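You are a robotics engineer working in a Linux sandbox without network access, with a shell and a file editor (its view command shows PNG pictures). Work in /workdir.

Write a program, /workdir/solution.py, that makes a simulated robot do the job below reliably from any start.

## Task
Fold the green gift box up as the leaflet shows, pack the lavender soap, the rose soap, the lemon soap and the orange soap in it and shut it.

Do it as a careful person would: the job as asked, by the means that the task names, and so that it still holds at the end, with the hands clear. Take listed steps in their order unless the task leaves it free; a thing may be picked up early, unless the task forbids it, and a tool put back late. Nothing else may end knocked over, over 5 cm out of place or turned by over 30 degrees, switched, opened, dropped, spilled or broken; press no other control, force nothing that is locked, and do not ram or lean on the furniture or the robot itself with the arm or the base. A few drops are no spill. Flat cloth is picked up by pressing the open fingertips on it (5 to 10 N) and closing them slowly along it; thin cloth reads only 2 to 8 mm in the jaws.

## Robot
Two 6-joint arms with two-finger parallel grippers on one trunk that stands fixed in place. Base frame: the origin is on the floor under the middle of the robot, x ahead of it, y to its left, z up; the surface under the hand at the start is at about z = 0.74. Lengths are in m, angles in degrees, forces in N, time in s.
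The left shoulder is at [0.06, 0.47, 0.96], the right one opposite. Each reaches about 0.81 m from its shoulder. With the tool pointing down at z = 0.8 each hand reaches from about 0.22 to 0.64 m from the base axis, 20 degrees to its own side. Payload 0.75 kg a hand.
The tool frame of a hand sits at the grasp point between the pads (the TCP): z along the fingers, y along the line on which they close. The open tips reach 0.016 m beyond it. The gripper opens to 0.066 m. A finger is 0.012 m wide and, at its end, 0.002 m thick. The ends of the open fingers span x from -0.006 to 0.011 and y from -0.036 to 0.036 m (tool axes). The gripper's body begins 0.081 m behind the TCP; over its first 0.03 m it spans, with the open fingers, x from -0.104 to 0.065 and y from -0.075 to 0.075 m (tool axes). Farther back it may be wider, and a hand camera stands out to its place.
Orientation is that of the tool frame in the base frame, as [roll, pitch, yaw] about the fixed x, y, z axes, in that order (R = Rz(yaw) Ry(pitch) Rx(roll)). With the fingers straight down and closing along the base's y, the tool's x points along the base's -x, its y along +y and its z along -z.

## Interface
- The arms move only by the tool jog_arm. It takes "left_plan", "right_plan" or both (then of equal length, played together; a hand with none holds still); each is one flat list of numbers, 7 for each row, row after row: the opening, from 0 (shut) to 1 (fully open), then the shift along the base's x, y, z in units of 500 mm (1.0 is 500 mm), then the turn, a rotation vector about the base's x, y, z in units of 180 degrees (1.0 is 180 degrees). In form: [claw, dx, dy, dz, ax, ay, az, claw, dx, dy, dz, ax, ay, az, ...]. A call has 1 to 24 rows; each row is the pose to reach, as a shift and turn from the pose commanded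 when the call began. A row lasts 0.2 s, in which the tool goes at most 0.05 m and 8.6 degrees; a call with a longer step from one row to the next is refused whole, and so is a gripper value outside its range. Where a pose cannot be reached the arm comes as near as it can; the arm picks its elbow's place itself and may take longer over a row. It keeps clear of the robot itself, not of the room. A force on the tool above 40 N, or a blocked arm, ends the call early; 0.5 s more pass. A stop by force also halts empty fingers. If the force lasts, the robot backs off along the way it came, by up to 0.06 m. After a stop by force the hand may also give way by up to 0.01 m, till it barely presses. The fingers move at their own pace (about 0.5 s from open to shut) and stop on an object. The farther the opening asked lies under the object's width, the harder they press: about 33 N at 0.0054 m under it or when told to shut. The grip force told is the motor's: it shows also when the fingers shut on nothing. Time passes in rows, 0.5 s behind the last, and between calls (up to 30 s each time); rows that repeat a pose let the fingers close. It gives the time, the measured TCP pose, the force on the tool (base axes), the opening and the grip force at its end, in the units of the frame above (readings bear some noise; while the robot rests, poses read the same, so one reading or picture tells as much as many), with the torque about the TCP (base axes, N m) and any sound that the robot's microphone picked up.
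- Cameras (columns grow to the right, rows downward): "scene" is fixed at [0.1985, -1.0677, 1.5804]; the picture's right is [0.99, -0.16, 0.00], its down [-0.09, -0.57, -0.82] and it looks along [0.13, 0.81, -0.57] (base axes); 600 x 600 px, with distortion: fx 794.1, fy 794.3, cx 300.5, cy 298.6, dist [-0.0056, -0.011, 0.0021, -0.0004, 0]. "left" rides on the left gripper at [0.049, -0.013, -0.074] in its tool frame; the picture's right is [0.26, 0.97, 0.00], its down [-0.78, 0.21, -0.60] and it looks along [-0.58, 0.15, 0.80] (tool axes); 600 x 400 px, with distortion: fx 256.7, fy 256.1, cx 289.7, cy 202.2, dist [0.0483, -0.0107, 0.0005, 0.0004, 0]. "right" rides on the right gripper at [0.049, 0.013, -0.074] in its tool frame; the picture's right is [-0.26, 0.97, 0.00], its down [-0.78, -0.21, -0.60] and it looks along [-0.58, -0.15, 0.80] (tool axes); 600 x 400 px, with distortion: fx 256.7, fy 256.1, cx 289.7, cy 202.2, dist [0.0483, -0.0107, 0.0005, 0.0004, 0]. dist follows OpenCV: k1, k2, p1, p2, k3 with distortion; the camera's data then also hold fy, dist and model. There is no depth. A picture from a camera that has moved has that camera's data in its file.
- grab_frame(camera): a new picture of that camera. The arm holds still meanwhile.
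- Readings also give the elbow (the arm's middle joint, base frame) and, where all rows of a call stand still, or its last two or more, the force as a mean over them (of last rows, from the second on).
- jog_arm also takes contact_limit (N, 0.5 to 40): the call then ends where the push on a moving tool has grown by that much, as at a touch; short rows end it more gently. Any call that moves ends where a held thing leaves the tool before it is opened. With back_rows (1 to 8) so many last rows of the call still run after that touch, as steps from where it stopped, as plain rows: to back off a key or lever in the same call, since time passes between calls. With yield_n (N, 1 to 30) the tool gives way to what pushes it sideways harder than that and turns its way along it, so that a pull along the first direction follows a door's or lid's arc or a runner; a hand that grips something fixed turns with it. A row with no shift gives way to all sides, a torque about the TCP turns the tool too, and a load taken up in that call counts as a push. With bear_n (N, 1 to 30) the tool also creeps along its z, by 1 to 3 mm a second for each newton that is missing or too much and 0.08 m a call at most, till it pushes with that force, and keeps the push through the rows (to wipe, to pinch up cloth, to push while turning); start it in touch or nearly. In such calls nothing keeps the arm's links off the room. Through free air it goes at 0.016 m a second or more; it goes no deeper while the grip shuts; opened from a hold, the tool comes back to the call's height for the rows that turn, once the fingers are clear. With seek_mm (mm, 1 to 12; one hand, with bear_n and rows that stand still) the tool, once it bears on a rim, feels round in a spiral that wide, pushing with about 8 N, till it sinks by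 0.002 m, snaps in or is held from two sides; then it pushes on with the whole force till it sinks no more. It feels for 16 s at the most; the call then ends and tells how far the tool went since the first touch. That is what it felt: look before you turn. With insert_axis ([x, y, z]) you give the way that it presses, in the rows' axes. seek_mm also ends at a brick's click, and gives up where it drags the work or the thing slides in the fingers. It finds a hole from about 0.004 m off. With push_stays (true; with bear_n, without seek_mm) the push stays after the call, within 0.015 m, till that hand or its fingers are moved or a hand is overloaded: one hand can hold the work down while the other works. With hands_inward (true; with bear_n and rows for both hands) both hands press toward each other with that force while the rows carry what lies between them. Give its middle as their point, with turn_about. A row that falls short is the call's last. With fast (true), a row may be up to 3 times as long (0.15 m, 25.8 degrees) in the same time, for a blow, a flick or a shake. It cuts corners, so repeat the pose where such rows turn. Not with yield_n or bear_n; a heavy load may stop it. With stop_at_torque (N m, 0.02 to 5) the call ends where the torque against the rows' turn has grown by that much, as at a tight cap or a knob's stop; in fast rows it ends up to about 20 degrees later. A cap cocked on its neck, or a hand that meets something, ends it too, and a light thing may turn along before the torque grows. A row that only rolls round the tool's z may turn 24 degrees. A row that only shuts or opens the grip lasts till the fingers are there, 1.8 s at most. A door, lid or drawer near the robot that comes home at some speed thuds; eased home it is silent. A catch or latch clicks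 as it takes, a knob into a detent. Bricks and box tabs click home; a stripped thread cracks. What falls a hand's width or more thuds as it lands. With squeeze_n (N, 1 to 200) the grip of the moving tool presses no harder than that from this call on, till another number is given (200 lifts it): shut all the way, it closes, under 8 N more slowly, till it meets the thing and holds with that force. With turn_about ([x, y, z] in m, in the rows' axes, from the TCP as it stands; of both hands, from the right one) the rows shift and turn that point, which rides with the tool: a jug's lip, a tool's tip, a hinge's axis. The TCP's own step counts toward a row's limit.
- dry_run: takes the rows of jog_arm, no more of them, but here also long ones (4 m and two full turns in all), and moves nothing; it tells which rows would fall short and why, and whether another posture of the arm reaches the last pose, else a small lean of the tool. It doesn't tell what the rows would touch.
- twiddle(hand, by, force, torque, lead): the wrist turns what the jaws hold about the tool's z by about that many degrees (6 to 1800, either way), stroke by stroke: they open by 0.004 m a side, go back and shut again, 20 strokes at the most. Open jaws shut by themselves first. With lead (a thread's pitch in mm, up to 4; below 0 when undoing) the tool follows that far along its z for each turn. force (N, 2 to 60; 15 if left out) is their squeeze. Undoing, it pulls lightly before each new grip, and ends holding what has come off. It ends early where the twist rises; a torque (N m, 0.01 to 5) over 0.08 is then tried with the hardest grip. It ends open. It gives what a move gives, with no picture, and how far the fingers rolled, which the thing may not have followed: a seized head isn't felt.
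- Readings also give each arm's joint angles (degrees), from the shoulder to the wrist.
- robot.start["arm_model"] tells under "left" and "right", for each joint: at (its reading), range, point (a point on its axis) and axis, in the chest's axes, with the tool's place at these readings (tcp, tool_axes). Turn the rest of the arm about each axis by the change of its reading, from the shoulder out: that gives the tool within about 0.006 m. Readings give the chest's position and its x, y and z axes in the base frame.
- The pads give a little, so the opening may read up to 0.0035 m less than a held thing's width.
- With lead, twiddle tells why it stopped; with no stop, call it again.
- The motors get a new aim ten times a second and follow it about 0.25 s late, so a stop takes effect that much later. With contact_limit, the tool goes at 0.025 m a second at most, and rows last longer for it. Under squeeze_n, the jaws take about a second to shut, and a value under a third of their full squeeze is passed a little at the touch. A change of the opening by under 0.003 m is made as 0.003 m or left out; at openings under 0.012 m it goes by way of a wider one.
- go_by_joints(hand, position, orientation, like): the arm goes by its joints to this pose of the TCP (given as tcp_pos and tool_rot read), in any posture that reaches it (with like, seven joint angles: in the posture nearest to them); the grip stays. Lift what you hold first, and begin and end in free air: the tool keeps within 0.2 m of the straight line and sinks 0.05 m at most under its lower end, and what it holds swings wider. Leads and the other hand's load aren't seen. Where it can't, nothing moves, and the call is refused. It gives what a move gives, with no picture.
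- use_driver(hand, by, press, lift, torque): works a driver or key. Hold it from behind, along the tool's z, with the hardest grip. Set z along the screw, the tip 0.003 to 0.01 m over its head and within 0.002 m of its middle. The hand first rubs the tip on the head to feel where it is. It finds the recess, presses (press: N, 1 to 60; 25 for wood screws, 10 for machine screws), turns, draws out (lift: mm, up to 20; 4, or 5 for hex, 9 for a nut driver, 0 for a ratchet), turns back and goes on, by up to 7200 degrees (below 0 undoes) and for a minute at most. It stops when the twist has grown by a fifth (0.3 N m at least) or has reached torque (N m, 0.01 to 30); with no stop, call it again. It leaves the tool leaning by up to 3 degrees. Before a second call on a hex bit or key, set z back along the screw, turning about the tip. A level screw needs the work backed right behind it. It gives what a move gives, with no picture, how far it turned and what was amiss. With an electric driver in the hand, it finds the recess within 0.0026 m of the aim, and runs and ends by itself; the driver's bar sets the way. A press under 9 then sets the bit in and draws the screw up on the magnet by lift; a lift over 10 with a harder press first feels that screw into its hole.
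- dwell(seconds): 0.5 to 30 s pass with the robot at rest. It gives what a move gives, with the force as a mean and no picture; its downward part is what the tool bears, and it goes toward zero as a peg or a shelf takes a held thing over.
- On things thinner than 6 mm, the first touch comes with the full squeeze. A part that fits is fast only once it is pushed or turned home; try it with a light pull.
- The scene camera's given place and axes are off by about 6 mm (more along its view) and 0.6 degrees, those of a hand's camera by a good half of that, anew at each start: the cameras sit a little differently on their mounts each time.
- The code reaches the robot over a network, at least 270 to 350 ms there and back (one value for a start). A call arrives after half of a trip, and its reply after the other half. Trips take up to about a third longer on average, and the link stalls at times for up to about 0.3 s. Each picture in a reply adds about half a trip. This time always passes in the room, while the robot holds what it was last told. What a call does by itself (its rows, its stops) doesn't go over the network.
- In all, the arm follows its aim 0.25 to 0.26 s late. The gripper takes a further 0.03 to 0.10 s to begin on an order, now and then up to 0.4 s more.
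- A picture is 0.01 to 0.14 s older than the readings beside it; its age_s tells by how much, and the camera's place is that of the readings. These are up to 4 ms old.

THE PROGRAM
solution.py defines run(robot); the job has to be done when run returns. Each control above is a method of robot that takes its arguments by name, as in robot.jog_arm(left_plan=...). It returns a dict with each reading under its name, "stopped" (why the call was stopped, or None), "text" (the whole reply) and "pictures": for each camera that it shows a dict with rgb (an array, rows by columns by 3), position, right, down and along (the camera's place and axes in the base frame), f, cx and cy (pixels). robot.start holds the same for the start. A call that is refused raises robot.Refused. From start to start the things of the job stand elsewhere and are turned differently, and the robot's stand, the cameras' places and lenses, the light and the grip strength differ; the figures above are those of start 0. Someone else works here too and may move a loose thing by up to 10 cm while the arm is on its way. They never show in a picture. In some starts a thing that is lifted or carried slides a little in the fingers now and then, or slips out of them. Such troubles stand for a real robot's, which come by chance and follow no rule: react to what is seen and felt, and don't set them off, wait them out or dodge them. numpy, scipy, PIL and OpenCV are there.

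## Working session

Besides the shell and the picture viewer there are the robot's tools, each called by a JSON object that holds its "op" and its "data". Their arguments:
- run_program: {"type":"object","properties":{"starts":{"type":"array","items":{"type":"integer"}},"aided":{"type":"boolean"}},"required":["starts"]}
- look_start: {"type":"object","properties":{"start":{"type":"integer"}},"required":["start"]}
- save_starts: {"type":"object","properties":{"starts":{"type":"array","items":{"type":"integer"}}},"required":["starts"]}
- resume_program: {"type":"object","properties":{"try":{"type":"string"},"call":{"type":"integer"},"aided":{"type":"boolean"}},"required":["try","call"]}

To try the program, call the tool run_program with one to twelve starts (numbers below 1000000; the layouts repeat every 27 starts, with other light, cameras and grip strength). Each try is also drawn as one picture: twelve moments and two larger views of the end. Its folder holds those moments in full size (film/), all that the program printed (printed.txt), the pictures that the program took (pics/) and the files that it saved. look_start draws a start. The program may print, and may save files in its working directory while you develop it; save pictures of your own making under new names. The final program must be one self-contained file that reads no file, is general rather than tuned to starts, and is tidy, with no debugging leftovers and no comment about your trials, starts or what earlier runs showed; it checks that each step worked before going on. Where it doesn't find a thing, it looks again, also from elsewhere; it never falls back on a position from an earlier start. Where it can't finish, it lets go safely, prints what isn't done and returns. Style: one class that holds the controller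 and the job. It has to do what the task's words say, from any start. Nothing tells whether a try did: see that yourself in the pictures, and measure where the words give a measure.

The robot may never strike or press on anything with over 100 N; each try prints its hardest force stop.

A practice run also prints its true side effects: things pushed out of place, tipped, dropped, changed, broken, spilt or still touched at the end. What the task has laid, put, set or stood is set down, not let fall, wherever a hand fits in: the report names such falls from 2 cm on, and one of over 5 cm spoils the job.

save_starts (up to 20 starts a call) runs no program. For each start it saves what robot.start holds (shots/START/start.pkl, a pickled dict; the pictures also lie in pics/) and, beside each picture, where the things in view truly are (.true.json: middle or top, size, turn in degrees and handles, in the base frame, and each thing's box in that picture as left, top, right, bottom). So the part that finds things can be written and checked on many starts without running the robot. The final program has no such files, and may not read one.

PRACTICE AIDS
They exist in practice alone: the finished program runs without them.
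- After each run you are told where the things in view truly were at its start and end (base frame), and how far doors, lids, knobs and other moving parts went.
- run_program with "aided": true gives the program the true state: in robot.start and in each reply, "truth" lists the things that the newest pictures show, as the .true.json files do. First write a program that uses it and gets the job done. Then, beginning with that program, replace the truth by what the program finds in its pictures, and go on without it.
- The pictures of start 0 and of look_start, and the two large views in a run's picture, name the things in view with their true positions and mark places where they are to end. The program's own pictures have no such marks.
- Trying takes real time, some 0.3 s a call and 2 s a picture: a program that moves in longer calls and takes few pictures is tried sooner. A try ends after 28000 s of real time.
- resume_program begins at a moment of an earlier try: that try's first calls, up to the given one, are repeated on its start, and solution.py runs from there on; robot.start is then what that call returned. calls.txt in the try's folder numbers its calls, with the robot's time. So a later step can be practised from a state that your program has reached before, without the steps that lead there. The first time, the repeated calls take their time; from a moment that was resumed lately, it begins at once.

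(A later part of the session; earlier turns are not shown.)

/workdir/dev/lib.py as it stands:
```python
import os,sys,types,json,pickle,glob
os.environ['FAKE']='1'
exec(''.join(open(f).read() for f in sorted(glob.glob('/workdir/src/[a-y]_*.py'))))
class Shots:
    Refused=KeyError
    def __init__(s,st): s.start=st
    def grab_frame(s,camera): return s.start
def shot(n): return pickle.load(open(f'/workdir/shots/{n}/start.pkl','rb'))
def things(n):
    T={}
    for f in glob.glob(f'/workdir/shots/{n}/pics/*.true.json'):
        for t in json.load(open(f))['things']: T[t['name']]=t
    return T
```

```bash
cd /workdir; cat dev/fake.py
```

```text
exec(open('dev/lib.py').read()); exec(open('dev/check.py').read()); np.set_printoptions(precision=0,suppress=True,linewidth=200)
TP=json.load(open('dev/true_pose.json')); LOW=[]
class Fake(GiftBoxPacker):
    worst={}; check=False
    def joints(s,h): return s.goal[h] if h in s.goal else GiftBoxPacker.joints(s,h)
    def width(s,h):
        w=s.opening.get(h,66); n=sys._getframe(1).f_code.co_name
        return {'pick_up':39,'put_down':39,'grasp':9,'roll_front':9,'where':w,'pinch':3}.get(n,w)
    def wait(s,t): pass
    clicked=property(lambda s:True,lambda s,v:None)
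    def snap(s,*a): pass
    def note(s,*a,**k): pass
    def feel(s,*a): pass
    def sight_fingers(s,*a): pass
    def anchor(s,h,p): s.goal[h]=s.aim[h]=s.inverse(h,*p[:2],s.chain[h]['zero'])
    def play(s,steps,o):
        for h in steps[0]: s.aim[h]=steps[-1][h][0]
    def grab(s,c): return {'bare':0}
    def sample(s,v,f,p): return np.ones(len(p))
    def search(s,v): s.box[:]=s.b0
    def soaps_in(s,v,floor=0):
        return {k:p.copy() for k,p in s.true.items()}
    def put_down(s,spot,*a):
        k=min(s.true,key=lambda k:np.linalg.norm(s.true[k][:2]-s.carried[:2])); s.log.append(f'{k[:2]}>{spot[0]:.0f}'); GiftBoxPacker.put_down(s,spot,*a); s.true[k]=spot.copy()
    def press(s,poses,force,height=3):
        GiftBoxPacker.press(s,poses,force,height); s.dragged=None
        if height>3: h=list(poses)[0]; s.dragged=min(s.true,key=lambda k:np.linalg.norm(s.true[k][:2]-s.tip(h)[:2]))
    def release(s,*h):
        if getattr(s,'dragged',None): s.true[s.dragged][:2]=s.tip(h[0])[:2]; s.log.append('drag'+h[0][0]); s.dragged=None
        GiftBoxPacker.release(s,*h)
    def explain(s,v,g,*a):
        s.angles.update(g[0] if g and sys._getframe(2).f_code.co_name!='bring' else {}); return True
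    def flush(s,tag):
        if s.worst: print('  ',tag,{k:v for k,v in s.worst.items() if v[0]<(36 if k=='hh' else 8 if 'lim' in k else 22)})
        s.worst={}
    def move(s,ways,pace=22,forces=None,**o):
        rows={h:s.trace(h,w,pace) for h,w in ways.items()}; n=max(map(len,rows.values()),default=1)
        fr=sys._getframe(1)
        while fr.f_code.co_name in('go','press','release','hold','bear','rest','draw','slide','steer','drag'): fr=fr.f_back
        for k in sorted(set(range(0,n,2))|{n-1}) if s.check else []:
            st={h:rows[h][min(k,len(rows[h])-1)] if h in rows else (s.goal[h],s.opening[h]) for h in HANDS}
            P={h:(*s.forward(h,q)[:2],w) for h,(q,w) in st.items()}
            if s.stage>0 and fr.f_code.co_name not in('approach','pick_up','put_down','pack'):
                for h in P: c=np.vstack(cloud(h,P[h])); c=c[c[:,2]<TABLE+30]; LOW.append(c[np.argsort(c[:,1])[:3]])
            for key,v in clear(s,P,s.angles,{h:q for h,(q,w) in st.items()}).items():
                if v<s.worst.get(key,[999])[0]: s.worst[key]=(round(v),fr.f_code.co_name,fr.f_lineno)+((k,n,s.where) if key=='hh' else ())
        for h in rows:
            for q,w in rows[h]:
                m=np.degrees(np.minimum(q-s.chain[h]['limits'][:,0],s.chain[h]['limits'][:,1]-q))
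                if m.min()<s.worst.get(h[0]+'lim',[999])[0]: s.worst[h[0]+'lim']=(round(m.min()),int(m.argmin()),fr.f_code.co_name,fr.f_lineno)
        GiftBoxPacker.move(s,ways,pace,forces,**o)
def make(n):
    s=Fake(Shots(shot(n))); s.b0=np.array(TP[str(n)] if isinstance(TP,dict) else TP[n],float)*[1000,1000,1]; s.log=[]; s.worst={}; s.stage=0
    s.true={k[:-5]:np.array([t['centre'][0]*1000,t['centre'][1]*1000,(t['yaw']+90)%180-90]) for k,t in things(n).items() if k.endswith('soap') and 'goal' not in k and 'centre' in t}
    s.true.setdefault('lavender',np.array([300,-250,0.])); return s
if sys.argv[1]=='park':
    for n in range(27):
        s=make(n); s.check=len(sys.argv)>2
        try: s.begin(); s.bring((355,30,8),(10,12,4))
        except RuntimeError as e: s.log.append('!!'+str(e))
        print(n,*s.log); s.check and s.flush('')
elif sys.argv[1]!='none':
    s=make(7); first=int(sys.argv[1])
    for s.stage,(what,f,*_) in enumerate(s.steps()):
        s.check=s.stage>=first
        if s.stage==0 or not _[0](): f()
        s.clicked=True
        if s.check: print('==',what); s.flush('')
        s.worst={}; _[0]()
```

```bash
cd /workdir; for s in 3 9 14; do echo "### $s"; awk '/^== 6 /,/^== saved 7/' runs/061_start$s/log.txt | cut -c1-130 | head -70; done
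```

```text
### 3
== 6 fold the front wall up
LOOK 24 r 399,13,4 err 4,4,0 mis .02 ls=85/85 lfe=85/85 lbe=88/88 rs=84/83 rfe=87/87 rbe=92/92 
   preload R 64,1 lag 3,6,2 d -4,1,0 lbe=88 ls=85 
   9 R 56,15 lag 5,10,8 d -4,8,1 iw=4 wt=5 fw=4 
   17 R 54,23 lag 5,10,7 d -4,8,1 iw=6 wt=7 fw=6 
   26 R 52,29 lag 3,10,4 d -4,8,1 fw=9 
   34 R 44,34 lag -4,14,0 d -4,8,1 iw=-0 wt=-0 fw=0 
   43 R 39,37 lag -8,13,-5 d -4,8,1  
   52 R 39,42 lag -11,10,-9 d -4,8,1  
   60 R 36,49 lag -12,8,-12 d -4,8,1  
   (85,-1,49) R 91,3 lag 9,-7,4 d -4,8,1  
   (72,0,50) R 88,2 lag 12,-15,2 d -4,8,1  
   STOP row 2 (left hand): the force on the tool passed its limit at 46  F ['0,2,5', '1,0,1']
Trying to fold the front wall up: stopped in row 2 (left hand): the force on the tool passed its limit at 46 N (the readings are f
RECOVER t 532.2 1110:raise_front|279:go|275:move|321:play
   home -1,1,0 [-0.0, -0.2, 0.5, 0.2, -0.2, -0.0] -3,-2,-2 [-0.3, -0.1, 0.5, -0.1, 0.6, -0.4]
LOOK 25 lr 399,33,6 err 3,4,0 mis .16/.11/.02/.02 ls=85/85 lfe=84/84 lbe=88/88 rs=84/83 rfe=86/87 rbe=91/91 
LOOK 26 lr 400,18,5 err 4,3,0 mis .02 ls=86/85 lfe=84/84 lbe=88/88 rs=84/83 rfe=86/87 rbe=91/91 
LOOK 27 r 400,18,5 err 3,4,1 mis .02 ls=86/85 lfe=84/84 lbe=88/88 rs=83/83 rfe=86/87 rbe=91/91 
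   preload R 61,2 lag 3,8,3 d -3,3,0  
   9 R 58,16 lag 3,8,8 d -3,6,1 iw=5 wt=6 fw=4 
   17 R 55,23 lag 3,9,7 d -3,6,1 iw=7 wt=8 fw=6 
   26 R 54,29 lag 2,7,4 d -3,6,1 fw=8 
   34 R 42,33 lag -7,15,-1 d -3,6,0 iw=-0 wt=-0 fw=0 
   43 R 39,37 lag -9,14,-6 d -3,6,0  
   52 R 38,42 lag -10,12,-9 d -3,6,0  
   60 R 36,48 lag -11,9,-12 d -3,6,0  
   (85,-1,49) R 92,3 lag 7,-7,3 d -3,6,0  
   (72,0,50) R 89,2 lag 11,-17,2 d -3,6,1  
   STOP row 2 (left hand): the force on the tool passed its limit at 40  F ['-2,5,21', '6,4,1']
Trying to fold the front wall up: stopped in row 2 (left hand): the force on the tool passed its limit at 40 N (the readings are f
RECOVER t 606.1 1110:raise_front|279:go|275:move|321:play
   home -1,1,1 [-0.1, -0.4, 0.4, 0.3, -0.0, 0.6] -2,-4,-1 [-0.4, -0.4, 0.8, -0.1, 0.1, -0.2]
LOOK 28 lr 401,39,7 err 3,3,1 mis .15/.11/.02/.02 ls=85/84 lfe=84/84 lbe=87/88 rs=84/83 rfe=86/87 rbe=91/91 
LOOK 29 lr 400,19,6 err 3,3,1 mis .02 ls=86/84 lfe=84/84 lbe=88/88 rs=84/83 rfe=86/86 rbe=91/91 
LOOK 30 r 401,19,6 err 3,4,1 mis .02 ls=86/84 lfe=84/84 lbe=88/88 rs=83/83 rfe=86/86 rbe=91/91 
   preload R 62,1 lag 3,8,2 d -2,4,1  
   9 R 58,16 lag 5,8,9 d -3,6,1 iw=5 wt=5 fw=4 
   17 R 56,24 lag 4,9,8 d -3,6,1 iw=7 wt=8 fw=6 
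   26 R 54,29 lag 4,7,4 d -3,6,1  
   34 R 41,33 lag -7,16,-1 d -3,6,1 iw=-0 wt=-0 fw=0 
   43 R 39,37 lag -8,14,-6 d -3,6,1  
   52 R 37,43 lag -9,12,-9 d -3,6,1  
   60 R 35,47 lag -12,9,-14 d -3,6,1  
   (85,-1,49) R 92,2 lag 7,-7,3 d -3,6,1  
   (72,0,50) R 89,3 lag 12,-17,2 d -3,7,1  
   (58,0,50) R 86,3 lag 20,-28,3 F 35,32 d -2,10,2  
   (42,2,50) R 85,2 lag 30,-43,0 F 37,35 d -1,11,2  
   (37,13,48) R 85,3 lag 31,-48,-10 F 36,28 d 0,11,2  
   (32,22,45) R 31,23 lag 2,1,1 d 0,12,2  
   (25,30,40) R 25,30 lag 1,0,0 d 0,12,2  
   (13,37,30) R 13,36 lag -1,0,-1 d 0,12,2  
   (0,39,22) R 2,38 lag 0,-2,-1 d 0,12,2  
   (-10,40,20) R -9,39 lag 0,-1,-1 d 0,12,2  
   creased R -40,59 lag 0,0,0 d 0,11,2  
LOOK 31 lr 408,4,9 err 3,4,0 mis .17/.12/.02/.02 ls=85/84 lfe=84/84 lbe=88/88 rs=84/83 rfe=86/86 rbe=91/91 
LOOK 32 r 408,4,9 err 3,4,1 mis .02 ls=85/84 lfe=84/84 lbe=88/88 rs=82/83 rfe=86/86 rbe=91/91 
   preload R 64,0 lag 2,5,1 d -3,1,0  
   9 R 58,15 lag 4,8,8 d -3,5,1 iw=5 wt=6 fw=4 
   17 R 56,23 lag 3,8,7 d -3,6,1 iw=8 wt=8 
   26 R 54,27 lag 1,7,2 d -4,6,0 fw=8 
   34 R 51,32 lag -2,6,-2 d -4,6,0 iw=10 wt=11 fw=11 
   43 R 47,36 lag -4,5,-7 d -4,6,0 wt=12 fw=14 
   52 R 43,42 lag -6,6,-10 d -4,6,0 fw=18 
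   60 R 39,45 lag -9,4,-16 d -4,6,0 fw=23 
   (85,-1,49) R 91,3 lag 6,-7,3 d -4,5,0 iw=0 wt=-0 fw=5 
   (72,0,50) R 75,3 lag 4,-4,2 d -4,5,0  
   (58,0,50) R 60,3 lag 4,-3,2 d -4,6,0 fw=11 
   (42,2,50) R 44,3 lag 3,-3,0 d -4,6,0 iw=3 wt=3 fw=15 
   (37,13,48) R 37,13 lag 0,-1,-1 d -4,6,0 iw=5 wt=6 fw=21 
### 9
== 6 fold the front wall up
LOOK 23 r 400,16,5 err 5,2,0 mis .02 ls=85/83 lfe=86/85 lbe=89/89 rs=84/83 rfe=87/86 rbe=90/90 
   preload R 66,2 lag 4,4,3 d -4,3,1 ls=83 lbe=89 
   9 R 58,14 lag 4,7,6 d -4,10,1 fw=4 wt=4 iw=3 
   17 R 56,22 lag 3,8,6 d -4,10,1 fw=6 wt=7 iw=6 
   26 R 55,28 lag 2,7,2 d -5,10,0  
   34 R 53,32 lag 0,5,-2 d -5,11,0 fw=9 wt=10 iw=9 
   43 R 42,37 lag -8,11,-6 d -5,10,0 fw=0 wt=-0 iw=-0 
   52 R 39,43 lag -10,11,-9 d -5,10,0  
   60 R 36,48 lag -11,8,-12 d -5,10,0  
   (85,-1,49) R 91,2 lag 6,-6,3 d -5,10,0  
   (72,0,50) R 87,3 lag 11,-15,3 F 34,28 d -4,12,0  
   STOP row 2 (left hand): the force on the tool passed its limit at 42  F ['0,2,4', '5,2,1']
Trying to fold the front wall up: stopped in row 2 (left hand): the force on the tool passed its limit at 42 N (the readings are f
RECOVER t 562.5 1110:raise_front|279:go|275:move|321:play
   home 0,0,0 [0.0, 0.1, -0.1, -0.4, 0.2, 0.4] -4,-3,-3 [-0.3, -0.2, 1.0, 0.1, 0.2, -0.6]
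LOOK 24 lr 401,33,6 err 5,0,0 mis .16/.11/.02/.02 ls=84/83 lfe=86/85 lbe=88/88 rs=84/83 rfe=87/86 rbe=89/89 
LOOK 25 lr 400,20,6 err 6,0,0 mis .02 ls=85/83 lfe=86/85 lbe=88/88 rs=85/83 rfe=86/86 rbe=89/89 
LOOK 26 r 399,22,6 err 5,2,0 mis .02 ls=85/83 lfe=86/85 lbe=88/88 rs=84/83 rfe=86/86 rbe=89/89 
   preload R 65,1 lag 2,4,2 d -4,3,0  
   9 R 59,13 lag 3,7,5 d -4,10,1 fw=4 wt=4 iw=4 
   17 R 57,22 lag 3,7,5 d -4,9,1 wt=7 iw=6 
   26 R 56,27 lag 2,6,2 d -4,10,1 fw=7 
   34 R 53,33 lag 1,5,-1 d -5,10,0 wt=10 iw=9 
   43 R 40,36 lag -10,12,-7 d -5,10,0 fw=0 wt=-0 iw=-0 
   52 R 38,43 lag -11,12,-8 d -5,10,0  
   60 R 35,46 lag -12,8,-14 d -5,10,0  
   (85,-1,49) R 91,2 lag 7,-6,3 d -5,10,0  
   (72,0,50) R 89,2 lag 12,-17,2 F 34,29 d -4,11,1  
   STOP row 2 (left hand): the force on the tool passed its limit at 45  F ['1,2,6', '2,0,2']
Trying to fold the front wall up: stopped in row 2 (left hand): the force on the tool passed its limit at 45 N (the readings are f
RECOVER t 638.2 1110:raise_front|279:go|275:move|321:play
   home 0,2,-1 [-0.3, 0.0, 0.2, 0.2, 0.2, -0.3] -3,-3,-4 [-0.2, -0.1, 0.9, 0.3, 0.1, -0.6]
LOOK 27 lr 401,39,8 err 6,0,0 mis .15/.11/.02/.02 ls=84/83 lfe=86/85 lbe=88/88 rs=84/83 rfe=86/86 rbe=89/89 
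LOOK 28 lr 401,19,7 err 6,0,0 mis .02 ls=84/82 lfe=85/85 lbe=88/88 rs=84/83 rfe=87/86 rbe=89/89 
LOOK 29 r 400,20,7 err 4,2,1 mis .02 ls=84/82 lfe=85/85 lbe=88/88 rs=84/83 rfe=87/86 rbe=89/89 
   preload R 65,1 lag 2,5,2 d -4,4,0  
   9 R 59,14 lag 4,7,6 d -4,10,1 fw=4 wt=4 iw=4 
   17 R 57,22 lag 3,8,5 d -4,10,1 wt=7 iw=6 
   26 R 55,27 lag 2,7,2 d -4,10,1 fw=7 wt=9 iw=8 
   34 R 53,32 lag 0,5,-2 d -5,10,0  
   43 R 41,37 lag -9,12,-5 d -5,10,0 fw=0 wt=-0 iw=-0 
   52 R 37,42 lag -10,12,-9 d -5,10,0  
   60 R 36,45 lag -13,8,-15 d -5,10,0  
   (85,-1,49) R 91,2 lag 7,-7,3 d -5,10,0  
   (72,0,50) R 87,2 lag 10,-15,2 F 33,27 d -5,12,0  
   (58,0,50) R 85,3 lag 19,-27,3 F 37,33 d -3,15,1  
   (42,2,50) R 83,3 lag 29,-42,1 F 39,36 d -1,16,2  
   (37,13,48) R 83,4 lag 28,-46,-9 F 37,27 d -1,17,2  
   (32,22,45) R 33,21 lag 1,-1,-1 d -1,17,2  
   (25,30,40) R 24,30 lag 0,0,0 d -1,17,2  
   (13,37,30) R 13,37 lag 0,0,0 d -1,17,2  
   (0,39,22) R 0,39 lag 0,-1,0 d -1,17,2  
   (-10,40,20) R -10,38 lag 0,0,-2 d -1,17,2  
   creased R -41,59 lag -1,0,-1 d -1,17,2  
LOOK 30 lr 407,5,9 err 6,0,0 mis .02/.12/.02/.02 ls=84/82 lfe=85/85 lbe=88/88 rs=84/83 rfe=86/86 rbe=88/89 
LOOK 31 r 407,6,10 err 4,2,0 mis .02 ls=84/82 lfe=85/85 lbe=88/88 rs=83/83 rfe=86/86 rbe=88/89 
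   preload R 69,1 lag 1,1,1 d -4,0,0  
   9 R 60,12 lag 2,6,4 d -4,8,0 fw=4 wt=4 iw=3 
   17 R 58,21 lag 1,6,4 d -4,8,0 wt=7 iw=7 
   26 R 56,27 lag 0,5,2 d -4,9,0 fw=7 wt=10 iw=9 
   34 R 54,32 lag -1,4,-2 d -4,9,0 fw=9 wt=12 
   43 R 49,36 lag -4,4,-7 d -4,9,0 fw=12 wt=13 iw=12 
   52 R 45,40 lag -8,4,-12 d -4,9,0 fw=16 
   60 R 41,47 lag -8,5,-14 d -4,8,0 fw=21 
   (85,-1,49) R 95,2 lag 7,-11,3 d -4,9,0 fw=4 wt=-0 iw=0 
   (72,0,50) R 76,3 lag 5,-4,3 d -4,9,0 fw=7 
   (58,0,50) R 62,3 lag 5,-4,3 d -4,9,0 fw=11 
   (42,2,50) R 47,2 lag 4,-5,0 d -4,9,0 fw=14 wt=3 iw=3 
   (37,13,48) R 38,10 lag 0,-2,-3 d -4,9,0 fw=19 wt=6 iw=5 
### 14
== 6 fold the front wall up
LOOK 23 r 401,10,12 err 3,-1,0 mis .02 ls=81/80 lfe=86/86 lbe=88/88 rs=84/82 rfe=87/87 rbe=89/89 
   preload R 68,2 lag 5,2,2 d -1,3,1 ls=80 lbe=88 
   9 R 65,11 lag 5,1,3 d -1,4,1 fw=3 wt=3 iw=2 
   17 R 64,21 lag 6,1,4 d -1,4,1 wt=8 iw=8 
   26 R 60,28 lag 4,2,2 d -2,5,1 wt=13 iw=12 
   34 R 57,33 lag 2,1,-1 d -3,5,1 wt=15 iw=14 
   43 R 54,38 lag 1,0,-5 d -3,5,0 wt=22 
   52 R 38,43 lag -9,10,-8 d -4,6,0 fw=0 wt=7 iw=-1 
   60 R 32,45 lag -12,11,-16 d -4,5,0  
   69 R 30,55 lag -10,12,-13 d -4,5,0  
   (85,-1,49) R 99,4 lag 10,-14,4 d -4,5,0  
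   (72,0,50) R 80,3 lag 8,-8,3 d -4,6,0 wt=9 
   (58,0,50) R 65,3 lag 7,-7,3 d -4,5,0 fw=5 wt=12 iw=2 
   (42,2,50) R 47,3 lag 5,-5,1 d -4,6,0 fw=8 wt=15 iw=4 
   (37,13,48) R 39,8 lag 2,-2,-5 d -4,6,-1 fw=12 wt=17 
   (32,22,45) R 37,16 lag 2,-5,-6 d -4,6,0 fw=22 wt=14 
   (25,30,40) R 32,24 lag 2,-7,-6 d -4,6,0 fw=34 wt=12 iw=1 
   (13,37,30) R 19,35 lag 3,-6,-2 d -4,6,0 fw=55 wt=10 
   (0,39,22) R 7,37 lag 3,-7,-2 d -4,6,0 fw=72 
   (-10,40,20) R -4,39 lag 4,-6,-1 d -4,6,0 fw=90 rfe=91 lfe=91 
   creased R -40,64 lag 3,0,5 d -4,7,0 fw=93 wt=54 rfe=110 iw=13 lfe=106 
LOOK 24 lr 404,-2,12 err 3,0,0 mis .02/.05/.02/.17 fw=52/52 wt=26/31 iw=8/1 ls=81/80 lfe=85/86 lbe=88/88 rs=83/82 rfe=86/87 rbe=90
== saved 7 t 597.5 real 669
```

```bash
cd /workdir; for s in 3 9 ; do echo "### $s"; awk '/^== 17 /,/^== saved 18/' runs/061_start$s/log.txt | cut -c1-150 | head -36; done
```

```text
### 3
== 17 shut the lid
   (60,2,112,55) L 157,142 lag 1,0,1 d -5,-14,0  
   (80,4,100) L 99,147 lag 1,0,-1 d -6,-2,-1 bw=80 l=4 
   (88,4,42) L 81,90 lag 0,1,-1 d -6,-3,-1 lbe=90 bw=88 rbe=90 
   (90,20,42) L 68,90 lag 2,2,-1 d -6,-2,-1 bw=91 l=17 
   (90,40,42) L 55,82 lag 2,3,-1 d -6,-2,-1 l=37 
   (90,52,42) L 48,77 lag 3,2,-1 d -6,-2,-1 l=49 
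   (90,62,42) L 42,74 lag 3,0,1 d -6,-2,-1 l=58 
   (62,45) R -69,115 lag 0,2,4 d -6,-5,-1  
   (69,50) R -76,94 lag 0,1,3 d -6,-5,-1 l=66 
   (70,80) R -72,83 lag 1,-1,3 d -6,-5,-1 l=70 lf=74 
   (70,112) R -60,77 lag 2,-1,1 d -6,-5,-1 bw=85 l=75 lf=98 
   (76,110) R -62,62 lag 2,-1,-1 d -6,-4,-1 l=81 
   (80,105) R -65,51 lag 2,-2,-1 d -6,-4,0 l=84 lf=94 
   80 R -41,71 lag 0,0,0 d -7,-9,-2 lf=92 
   85 R -44,61 lag 1,-1,0 d -6,-9,-2 l=88 
   88 R -43,55 lag 1,0,0 d -6,-10,-2 bw=87 l=91 lf=89 
   2 R -43,52 lag 1,0,-4 d -6,-10,-2 l=93 
LOOK 71 lr 361,-40,7 err 5,4,1 mis .06/.06/.35/.43 bw=87/88 l=89/95 lf=70/85 lbe=84/89 llw=98/94 rbe=85/89 rlw=105/103 
   soaps lav 392,1,8(9,11,2) ros 321,-7,7(6,4,1) lem 401,-53,7(10,10,1) ora 330,-63,7(8,8,1)
== saved 18 t 1562.6 real 1717
### 9
== 17 shut the lid
   (60,2,112,55) L 156,140 lag 0,0,0 d -10,-11,1  
   (80,4,100) L 99,147 lag 1,0,-1 d -11,0,0 bw=80 l=4 
   (88,4,42) L 81,93 lag 1,0,1 d -11,1,0 bw=88 
   (90,20,42) L 67,89 lag 1,2,-1 d -11,1,0 lbe=90 bw=91 l=17 
   (90,40,42) L 54,83 lag 2,2,-1 d -11,1,0 l=36 
   (90,52,42) L 48,78 lag 2,2,0 d -11,1,0 l=47 
   (90,62,42) L 42,74 lag 2,1,1 d -11,1,0 l=57 
   (62,45) R -71,114 lag -1,0,2 d -11,-2,0 l=61 
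   (69,50) R -78,93 lag 0,-1,2 d -11,-2,0 l=69 
   (70,80) R -71,82 lag 0,-2,2 d -11,0,0 bw=86 l=77 lf=55 
   (70,112) R -63,76 lag 1,-4,-1 d -10,0,0 lf=83 
   (76,110) R -64,69 lag 3,-2,7 d -10,1,0 lf=85 
   (80,105) R -64,65 lag 5,0,13 d -9,3,0 bw=90 wt=91 iw=88 l=73 lf=92 
   80 R -41,72 lag -1,1,0 d -9,2,-1 l=81 lf=50 
   85 R -44,63 lag 0,-1,1 d -9,2,-1 l=85 lf=42 
   88 R -43,59 lag 0,1,4 d -9,2,-1 l=87 lf=24 
   2 R -43,57 lag 0,1,1 d -9,2,0 lf=11 
   4 R -43,57 lag 0,1,1 d -9,2,-1 l=89 lf=5 
   6 R -43,56 lag 0,1,0 d -9,2,-1 lf=1 
   8 R -43,56 lag 0,1,0 d -9,2,-1  
   10 R -43,54 lag 0,1,-1 d -9,2,0 lf=-12 
BAD 79 lr 365,-22,9 err 11,5,1 mis .48/.43/.14/.22 bw=57/51 l=48/55 lf=43/-1 lbe=84/90 llw=103/97 rbe=83/90 rlw=108/103 
BAD 80 lr 365,-22,9 err 11,5,1 mis .48/.43/.14/.33 bw=57/51 l=48/55 lf=43/-1 lbe=84/90 llw=103/97 rbe=83/90 rlw=107/103 
   soaps lav 402,24,9(14,14,1) ros 324,-1,9(10,1,0) lem 407,-31,9(15,12,0) ora 334,-44,8(13,11,0)
BAD 81 lr 366,-25,9 err 12,2,1 mis .19/.19/.11/.60 bw=50/51 l=55/55 lf=57/-1 lbe=84/90 llw=103/97 rbe=82/90 rlw=105/103 
LOOK 82 lr 366,-25,9 err 12,2,1 mis .19/.20/.12/.60 bw=50/51 l=55/55 lf=57/-1 lbe=84/90 llw=103/97 rbe=82/90 rlw=105/103 
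   soaps lav 402,24,9(14,14,1) ros 324,-1,9(10,1,0) lem 407,-31,9(15,12,0) ora 333,-55,9(12,0,1)
   (60,2,112,55) L 156,141 lag 1,-1,0 d -12,0,-1 bw=51 l=55 lf=-1 
   (80,4,100) L 99,147 lag 0,0,-1 d -12,0,-1  
   (88,4,42) L 80,92 lag 1,0,1 d -12,0,-1 bw=57 l=60 
   (90,20,42) L 67,91 lag 1,1,1 d -11,0,-1 bw=65 
   (90,40,42) L 55,91 lag 8,3,6 d -5,-8,-2 bw=68 
   (90,52,42) L 44,86 lag 5,-1,7 d -7,-4,-1 bw=79 
   (90,62,42) L 37,83 lag 4,-3,9 d -7,-3,-1 bw=82 llw=102 
   (62,45) R -71,113 lag -1,1,1 d -6,-1,0 bw=85 llw=98 l=74 
```

```bash
cd /workdir; for s in 14 24 26 17 ; do echo "### $s"; awk '/^== 17 /,/^== saved 18/' runs/061_start$s/log.txt | cut -c1-120 | sed -n '8,22p' | grep -v soaps; done; for s in 3 9 14 24 26 17; do awk '/^== 12 /,/^== saved 13/' runs/061_start$s/log.txt | grep -E 'arc|^LOOK.* lr ' | tail -2 | cut -c1-150; done
```

```text
### 14
   (90,62,42) L 42,73 lag 3,1,0 d -6,2,1 l=60 
   (62,45) R -69,114 lag 0,2,2 d -6,0,0  
   (69,50) R -76,94 lag 0,2,2 d -6,-1,0 l=68 
   (70,80) R -70,81 lag 1,1,1 d -6,0,0 l=73 lf=70 
   (70,112) R -62,76 lag 1,-2,-1 d -5,1,1 bw=86 l=77 lf=89 
   (76,110) R -63,62 lag 3,-2,-1 d -5,1,1 l=81 lf=93 
   (80,105) R -64,54 lag 2,0,1 d -5,1,1 l=84 
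   80 R -40,72 lag 0,1,0 d -5,-2,0  
   85 R -44,62 lag 1,-1,0 d -5,-3,0 l=88 lf=90 
   88 R -44,57 lag 2,0,2 d -5,-2,0 l=91 
   2 R -45,52 lag 0,-1,-3 d -5,-2,0 l=93 lf=87 
BAD 75 lr 361,-29,8 err 5,4,0 mis .06/.06/.48/.41 bw=85/88 l=92/95 lf=88/85 lbe=84/89 llw=93/94 rbe=85/90 rlw=101/100 
LOOK 76 lr 361,-29,8 err 5,4,0 mis .06/.06/.48/.41 bw=85/88 l=92/95 lf=88/85 lbe=84/89 llw=93/94 rbe=85/90 rlw=101/100 
== saved 18 t 1512.1 real 1684
### 24
   (90,62,42) L 42,71 lag 3,1,-1 d -4,1,0 l=61 
   (62,45) R -69,114 lag 0,3,2 d -5,-2,0  
   (69,50) R -76,94 lag 0,2,2 d -5,-2,0 l=68 
   (70,80) R -70,83 lag 1,0,2 d -4,-1,0 l=73 lf=72 
   (70,112) R -61,78 lag 2,-2,1 d -4,-1,1 bw=86 l=77 lf=94 
   (76,110) R -64,61 lag 2,-2,-2 d -4,0,1 l=82 
   (80,105) R -64,53 lag 1,-1,0 d -4,0,0 l=85 
   80 R -41,71 lag 1,0,-1 d -5,-8,0 lf=92 
   85 R -43,63 lag 2,1,1 d -5,-8,0 l=88 
   88 R -43,55 lag 1,1,-1 d -5,-8,0 bw=87 l=92 lf=88 
   2 R -44,52 lag 0,0,-3 d -5,-8,0  
LOOK 63 lr 362,-35,8 err 5,3,0 mis .06/.06/.46/.43 bw=85/88 l=92/95 lf=88/85 lbe=85/89 llw=93/94 rbe=84/89 rlw=104/102 
== saved 18 t 1314.0 real 1460
### 26
   (90,62,42) L 42,73 lag 2,1,1 d 5,1,0 l=59 
   (62,45) R -70,113 lag 0,1,2 d 4,-2,0 l=61 
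   (69,50) R -76,95 lag 1,2,3 d 4,-2,0 l=67 
   (70,80) R -71,81 lag 1,0,1 d 4,-1,0 bw=87 l=75 lf=65 
   (70,112) R -60,78 lag 3,-3,1 d 5,-1,1 lf=93 
   (76,110) R -64,66 lag 4,-2,4 d 5,0,1 l=78 lf=90 
   (80,105) R -64,53 lag 2,-1,0 d 4,0,0 l=84 
   80 R -42,71 lag 0,0,-1 d 4,-2,0  
   85 R -44,62 lag 0,-1,0 d 4,-2,0 l=88 
   88 R -44,56 lag 1,0,1 d 5,-2,0 l=91 
   2 R -45,50 lag -1,-2,-5 d 5,-2,0 l=93 lf=86 
LOOK 82 lr 361,-33,8 err -5,1,0 mis .06/.06/.51/.45 bw=86/88 l=90/95 lf=70/85 lbe=84/90 llw=99/95 rbe=85/89 rlw=103/102 
== saved 18 t 1690.7 real 1950
### 17
   (90,62,42) L 42,72 lag 0,1,0 d 3,4,1 l=60 
   (62,45) R -70,114 lag 0,1,2 d 3,0,1  
   (69,50) R -78,94 lag 0,0,2 d 3,0,1 l=68 
   (70,80) R -72,80 lag 1,-2,0 d 3,1,1 l=73 lf=69 
   (70,112) R -64,77 lag 3,-5,1 d 4,1,1 bw=87 l=75 lf=93 
   (76,110) R -65,61 lag 3,-4,-2 d 4,0,2 l=82 
   (80,105) R -67,52 lag 1,-3,-1 d 4,0,2 l=85 
   80 R -42,71 lag 0,0,-1 d 5,-4,1  
   85 R -44,63 lag 1,0,1 d 4,-4,1 l=88 lf=90 
   88 R -42,58 lag 1,2,2 d 4,-4,1 l=90 
   2 R -43,53 lag 0,1,-3 d 4,-4,1 l=92 lf=87 
LOOK 60 lr 364,-33,9 err -1,-1,-1 mis .06/.06/.51/.42 bw=86/88 l=90/94 lf=70/86 lbe=84/89 llw=97/93 rbe=84/89 rlw=104/10
== saved 18 t 1219.7 real 1389
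   arc L -12,21 lag 3,2,-3 d -10,-6,-1 lf=122 
LOOK 59 lr 387,-167,5 err 6,4,1 mis .03 b=40/40 bw=40/40 lf=65/67 lbe=87/87 llw=94/94 rbe=90/90 rlw=106/104 
   arc L -6,15 lag 2,7,-9 d -13,-9,-2 lf=88 
LOOK 68 lr 392,-164,5 err 10,4,1 mis .02 b=40/40 bw=41/40 lf=44/47 lbe=87/88 llw=99/98 rbe=87/88 rlw=107/104 
   arc L -12,22 lag 2,2,-2 d -4,-3,0 lf=117 
LOOK 64 lr 391,-140,7 err 2,3,0 mis .03 b=42/42 bw=43/42 lf=63/64 lbe=90/90 llw=95/94 rbe=91/93 rlw=103/101 
   arc L -11,20 lag 2,2,-5 d -5,-4,-1 lf=120 
LOOK 52 lr 389,-157,6 err 3,3,0 mis .03 b=41/41 bw=41/41 lf=64/66 lbe=88/88 llw=94/95 rbe=88/89 rlw=106/103 
   arc L -7,17 lag 2,6,-7 d 4,-5,-1 lf=108 
LOOK 71 lr 386,-159,5 err -7,1,0 mis .03 b=41/41 bw=42/41 lf=57/58 lbe=88/88 llw=96/96 rbe=87/88 rlw=106/102 
   arc L -7,18 lag 4,6,-6 d 3,-5,-1 lf=100 
LOOK 49 lr 389,-157,4 err -4,-1,-1 mis .02 b=41/41 bw=41/41 lf=52/54 lbe=88/89 llw=94/94 rbe=87/88 rlw=104/101 
```

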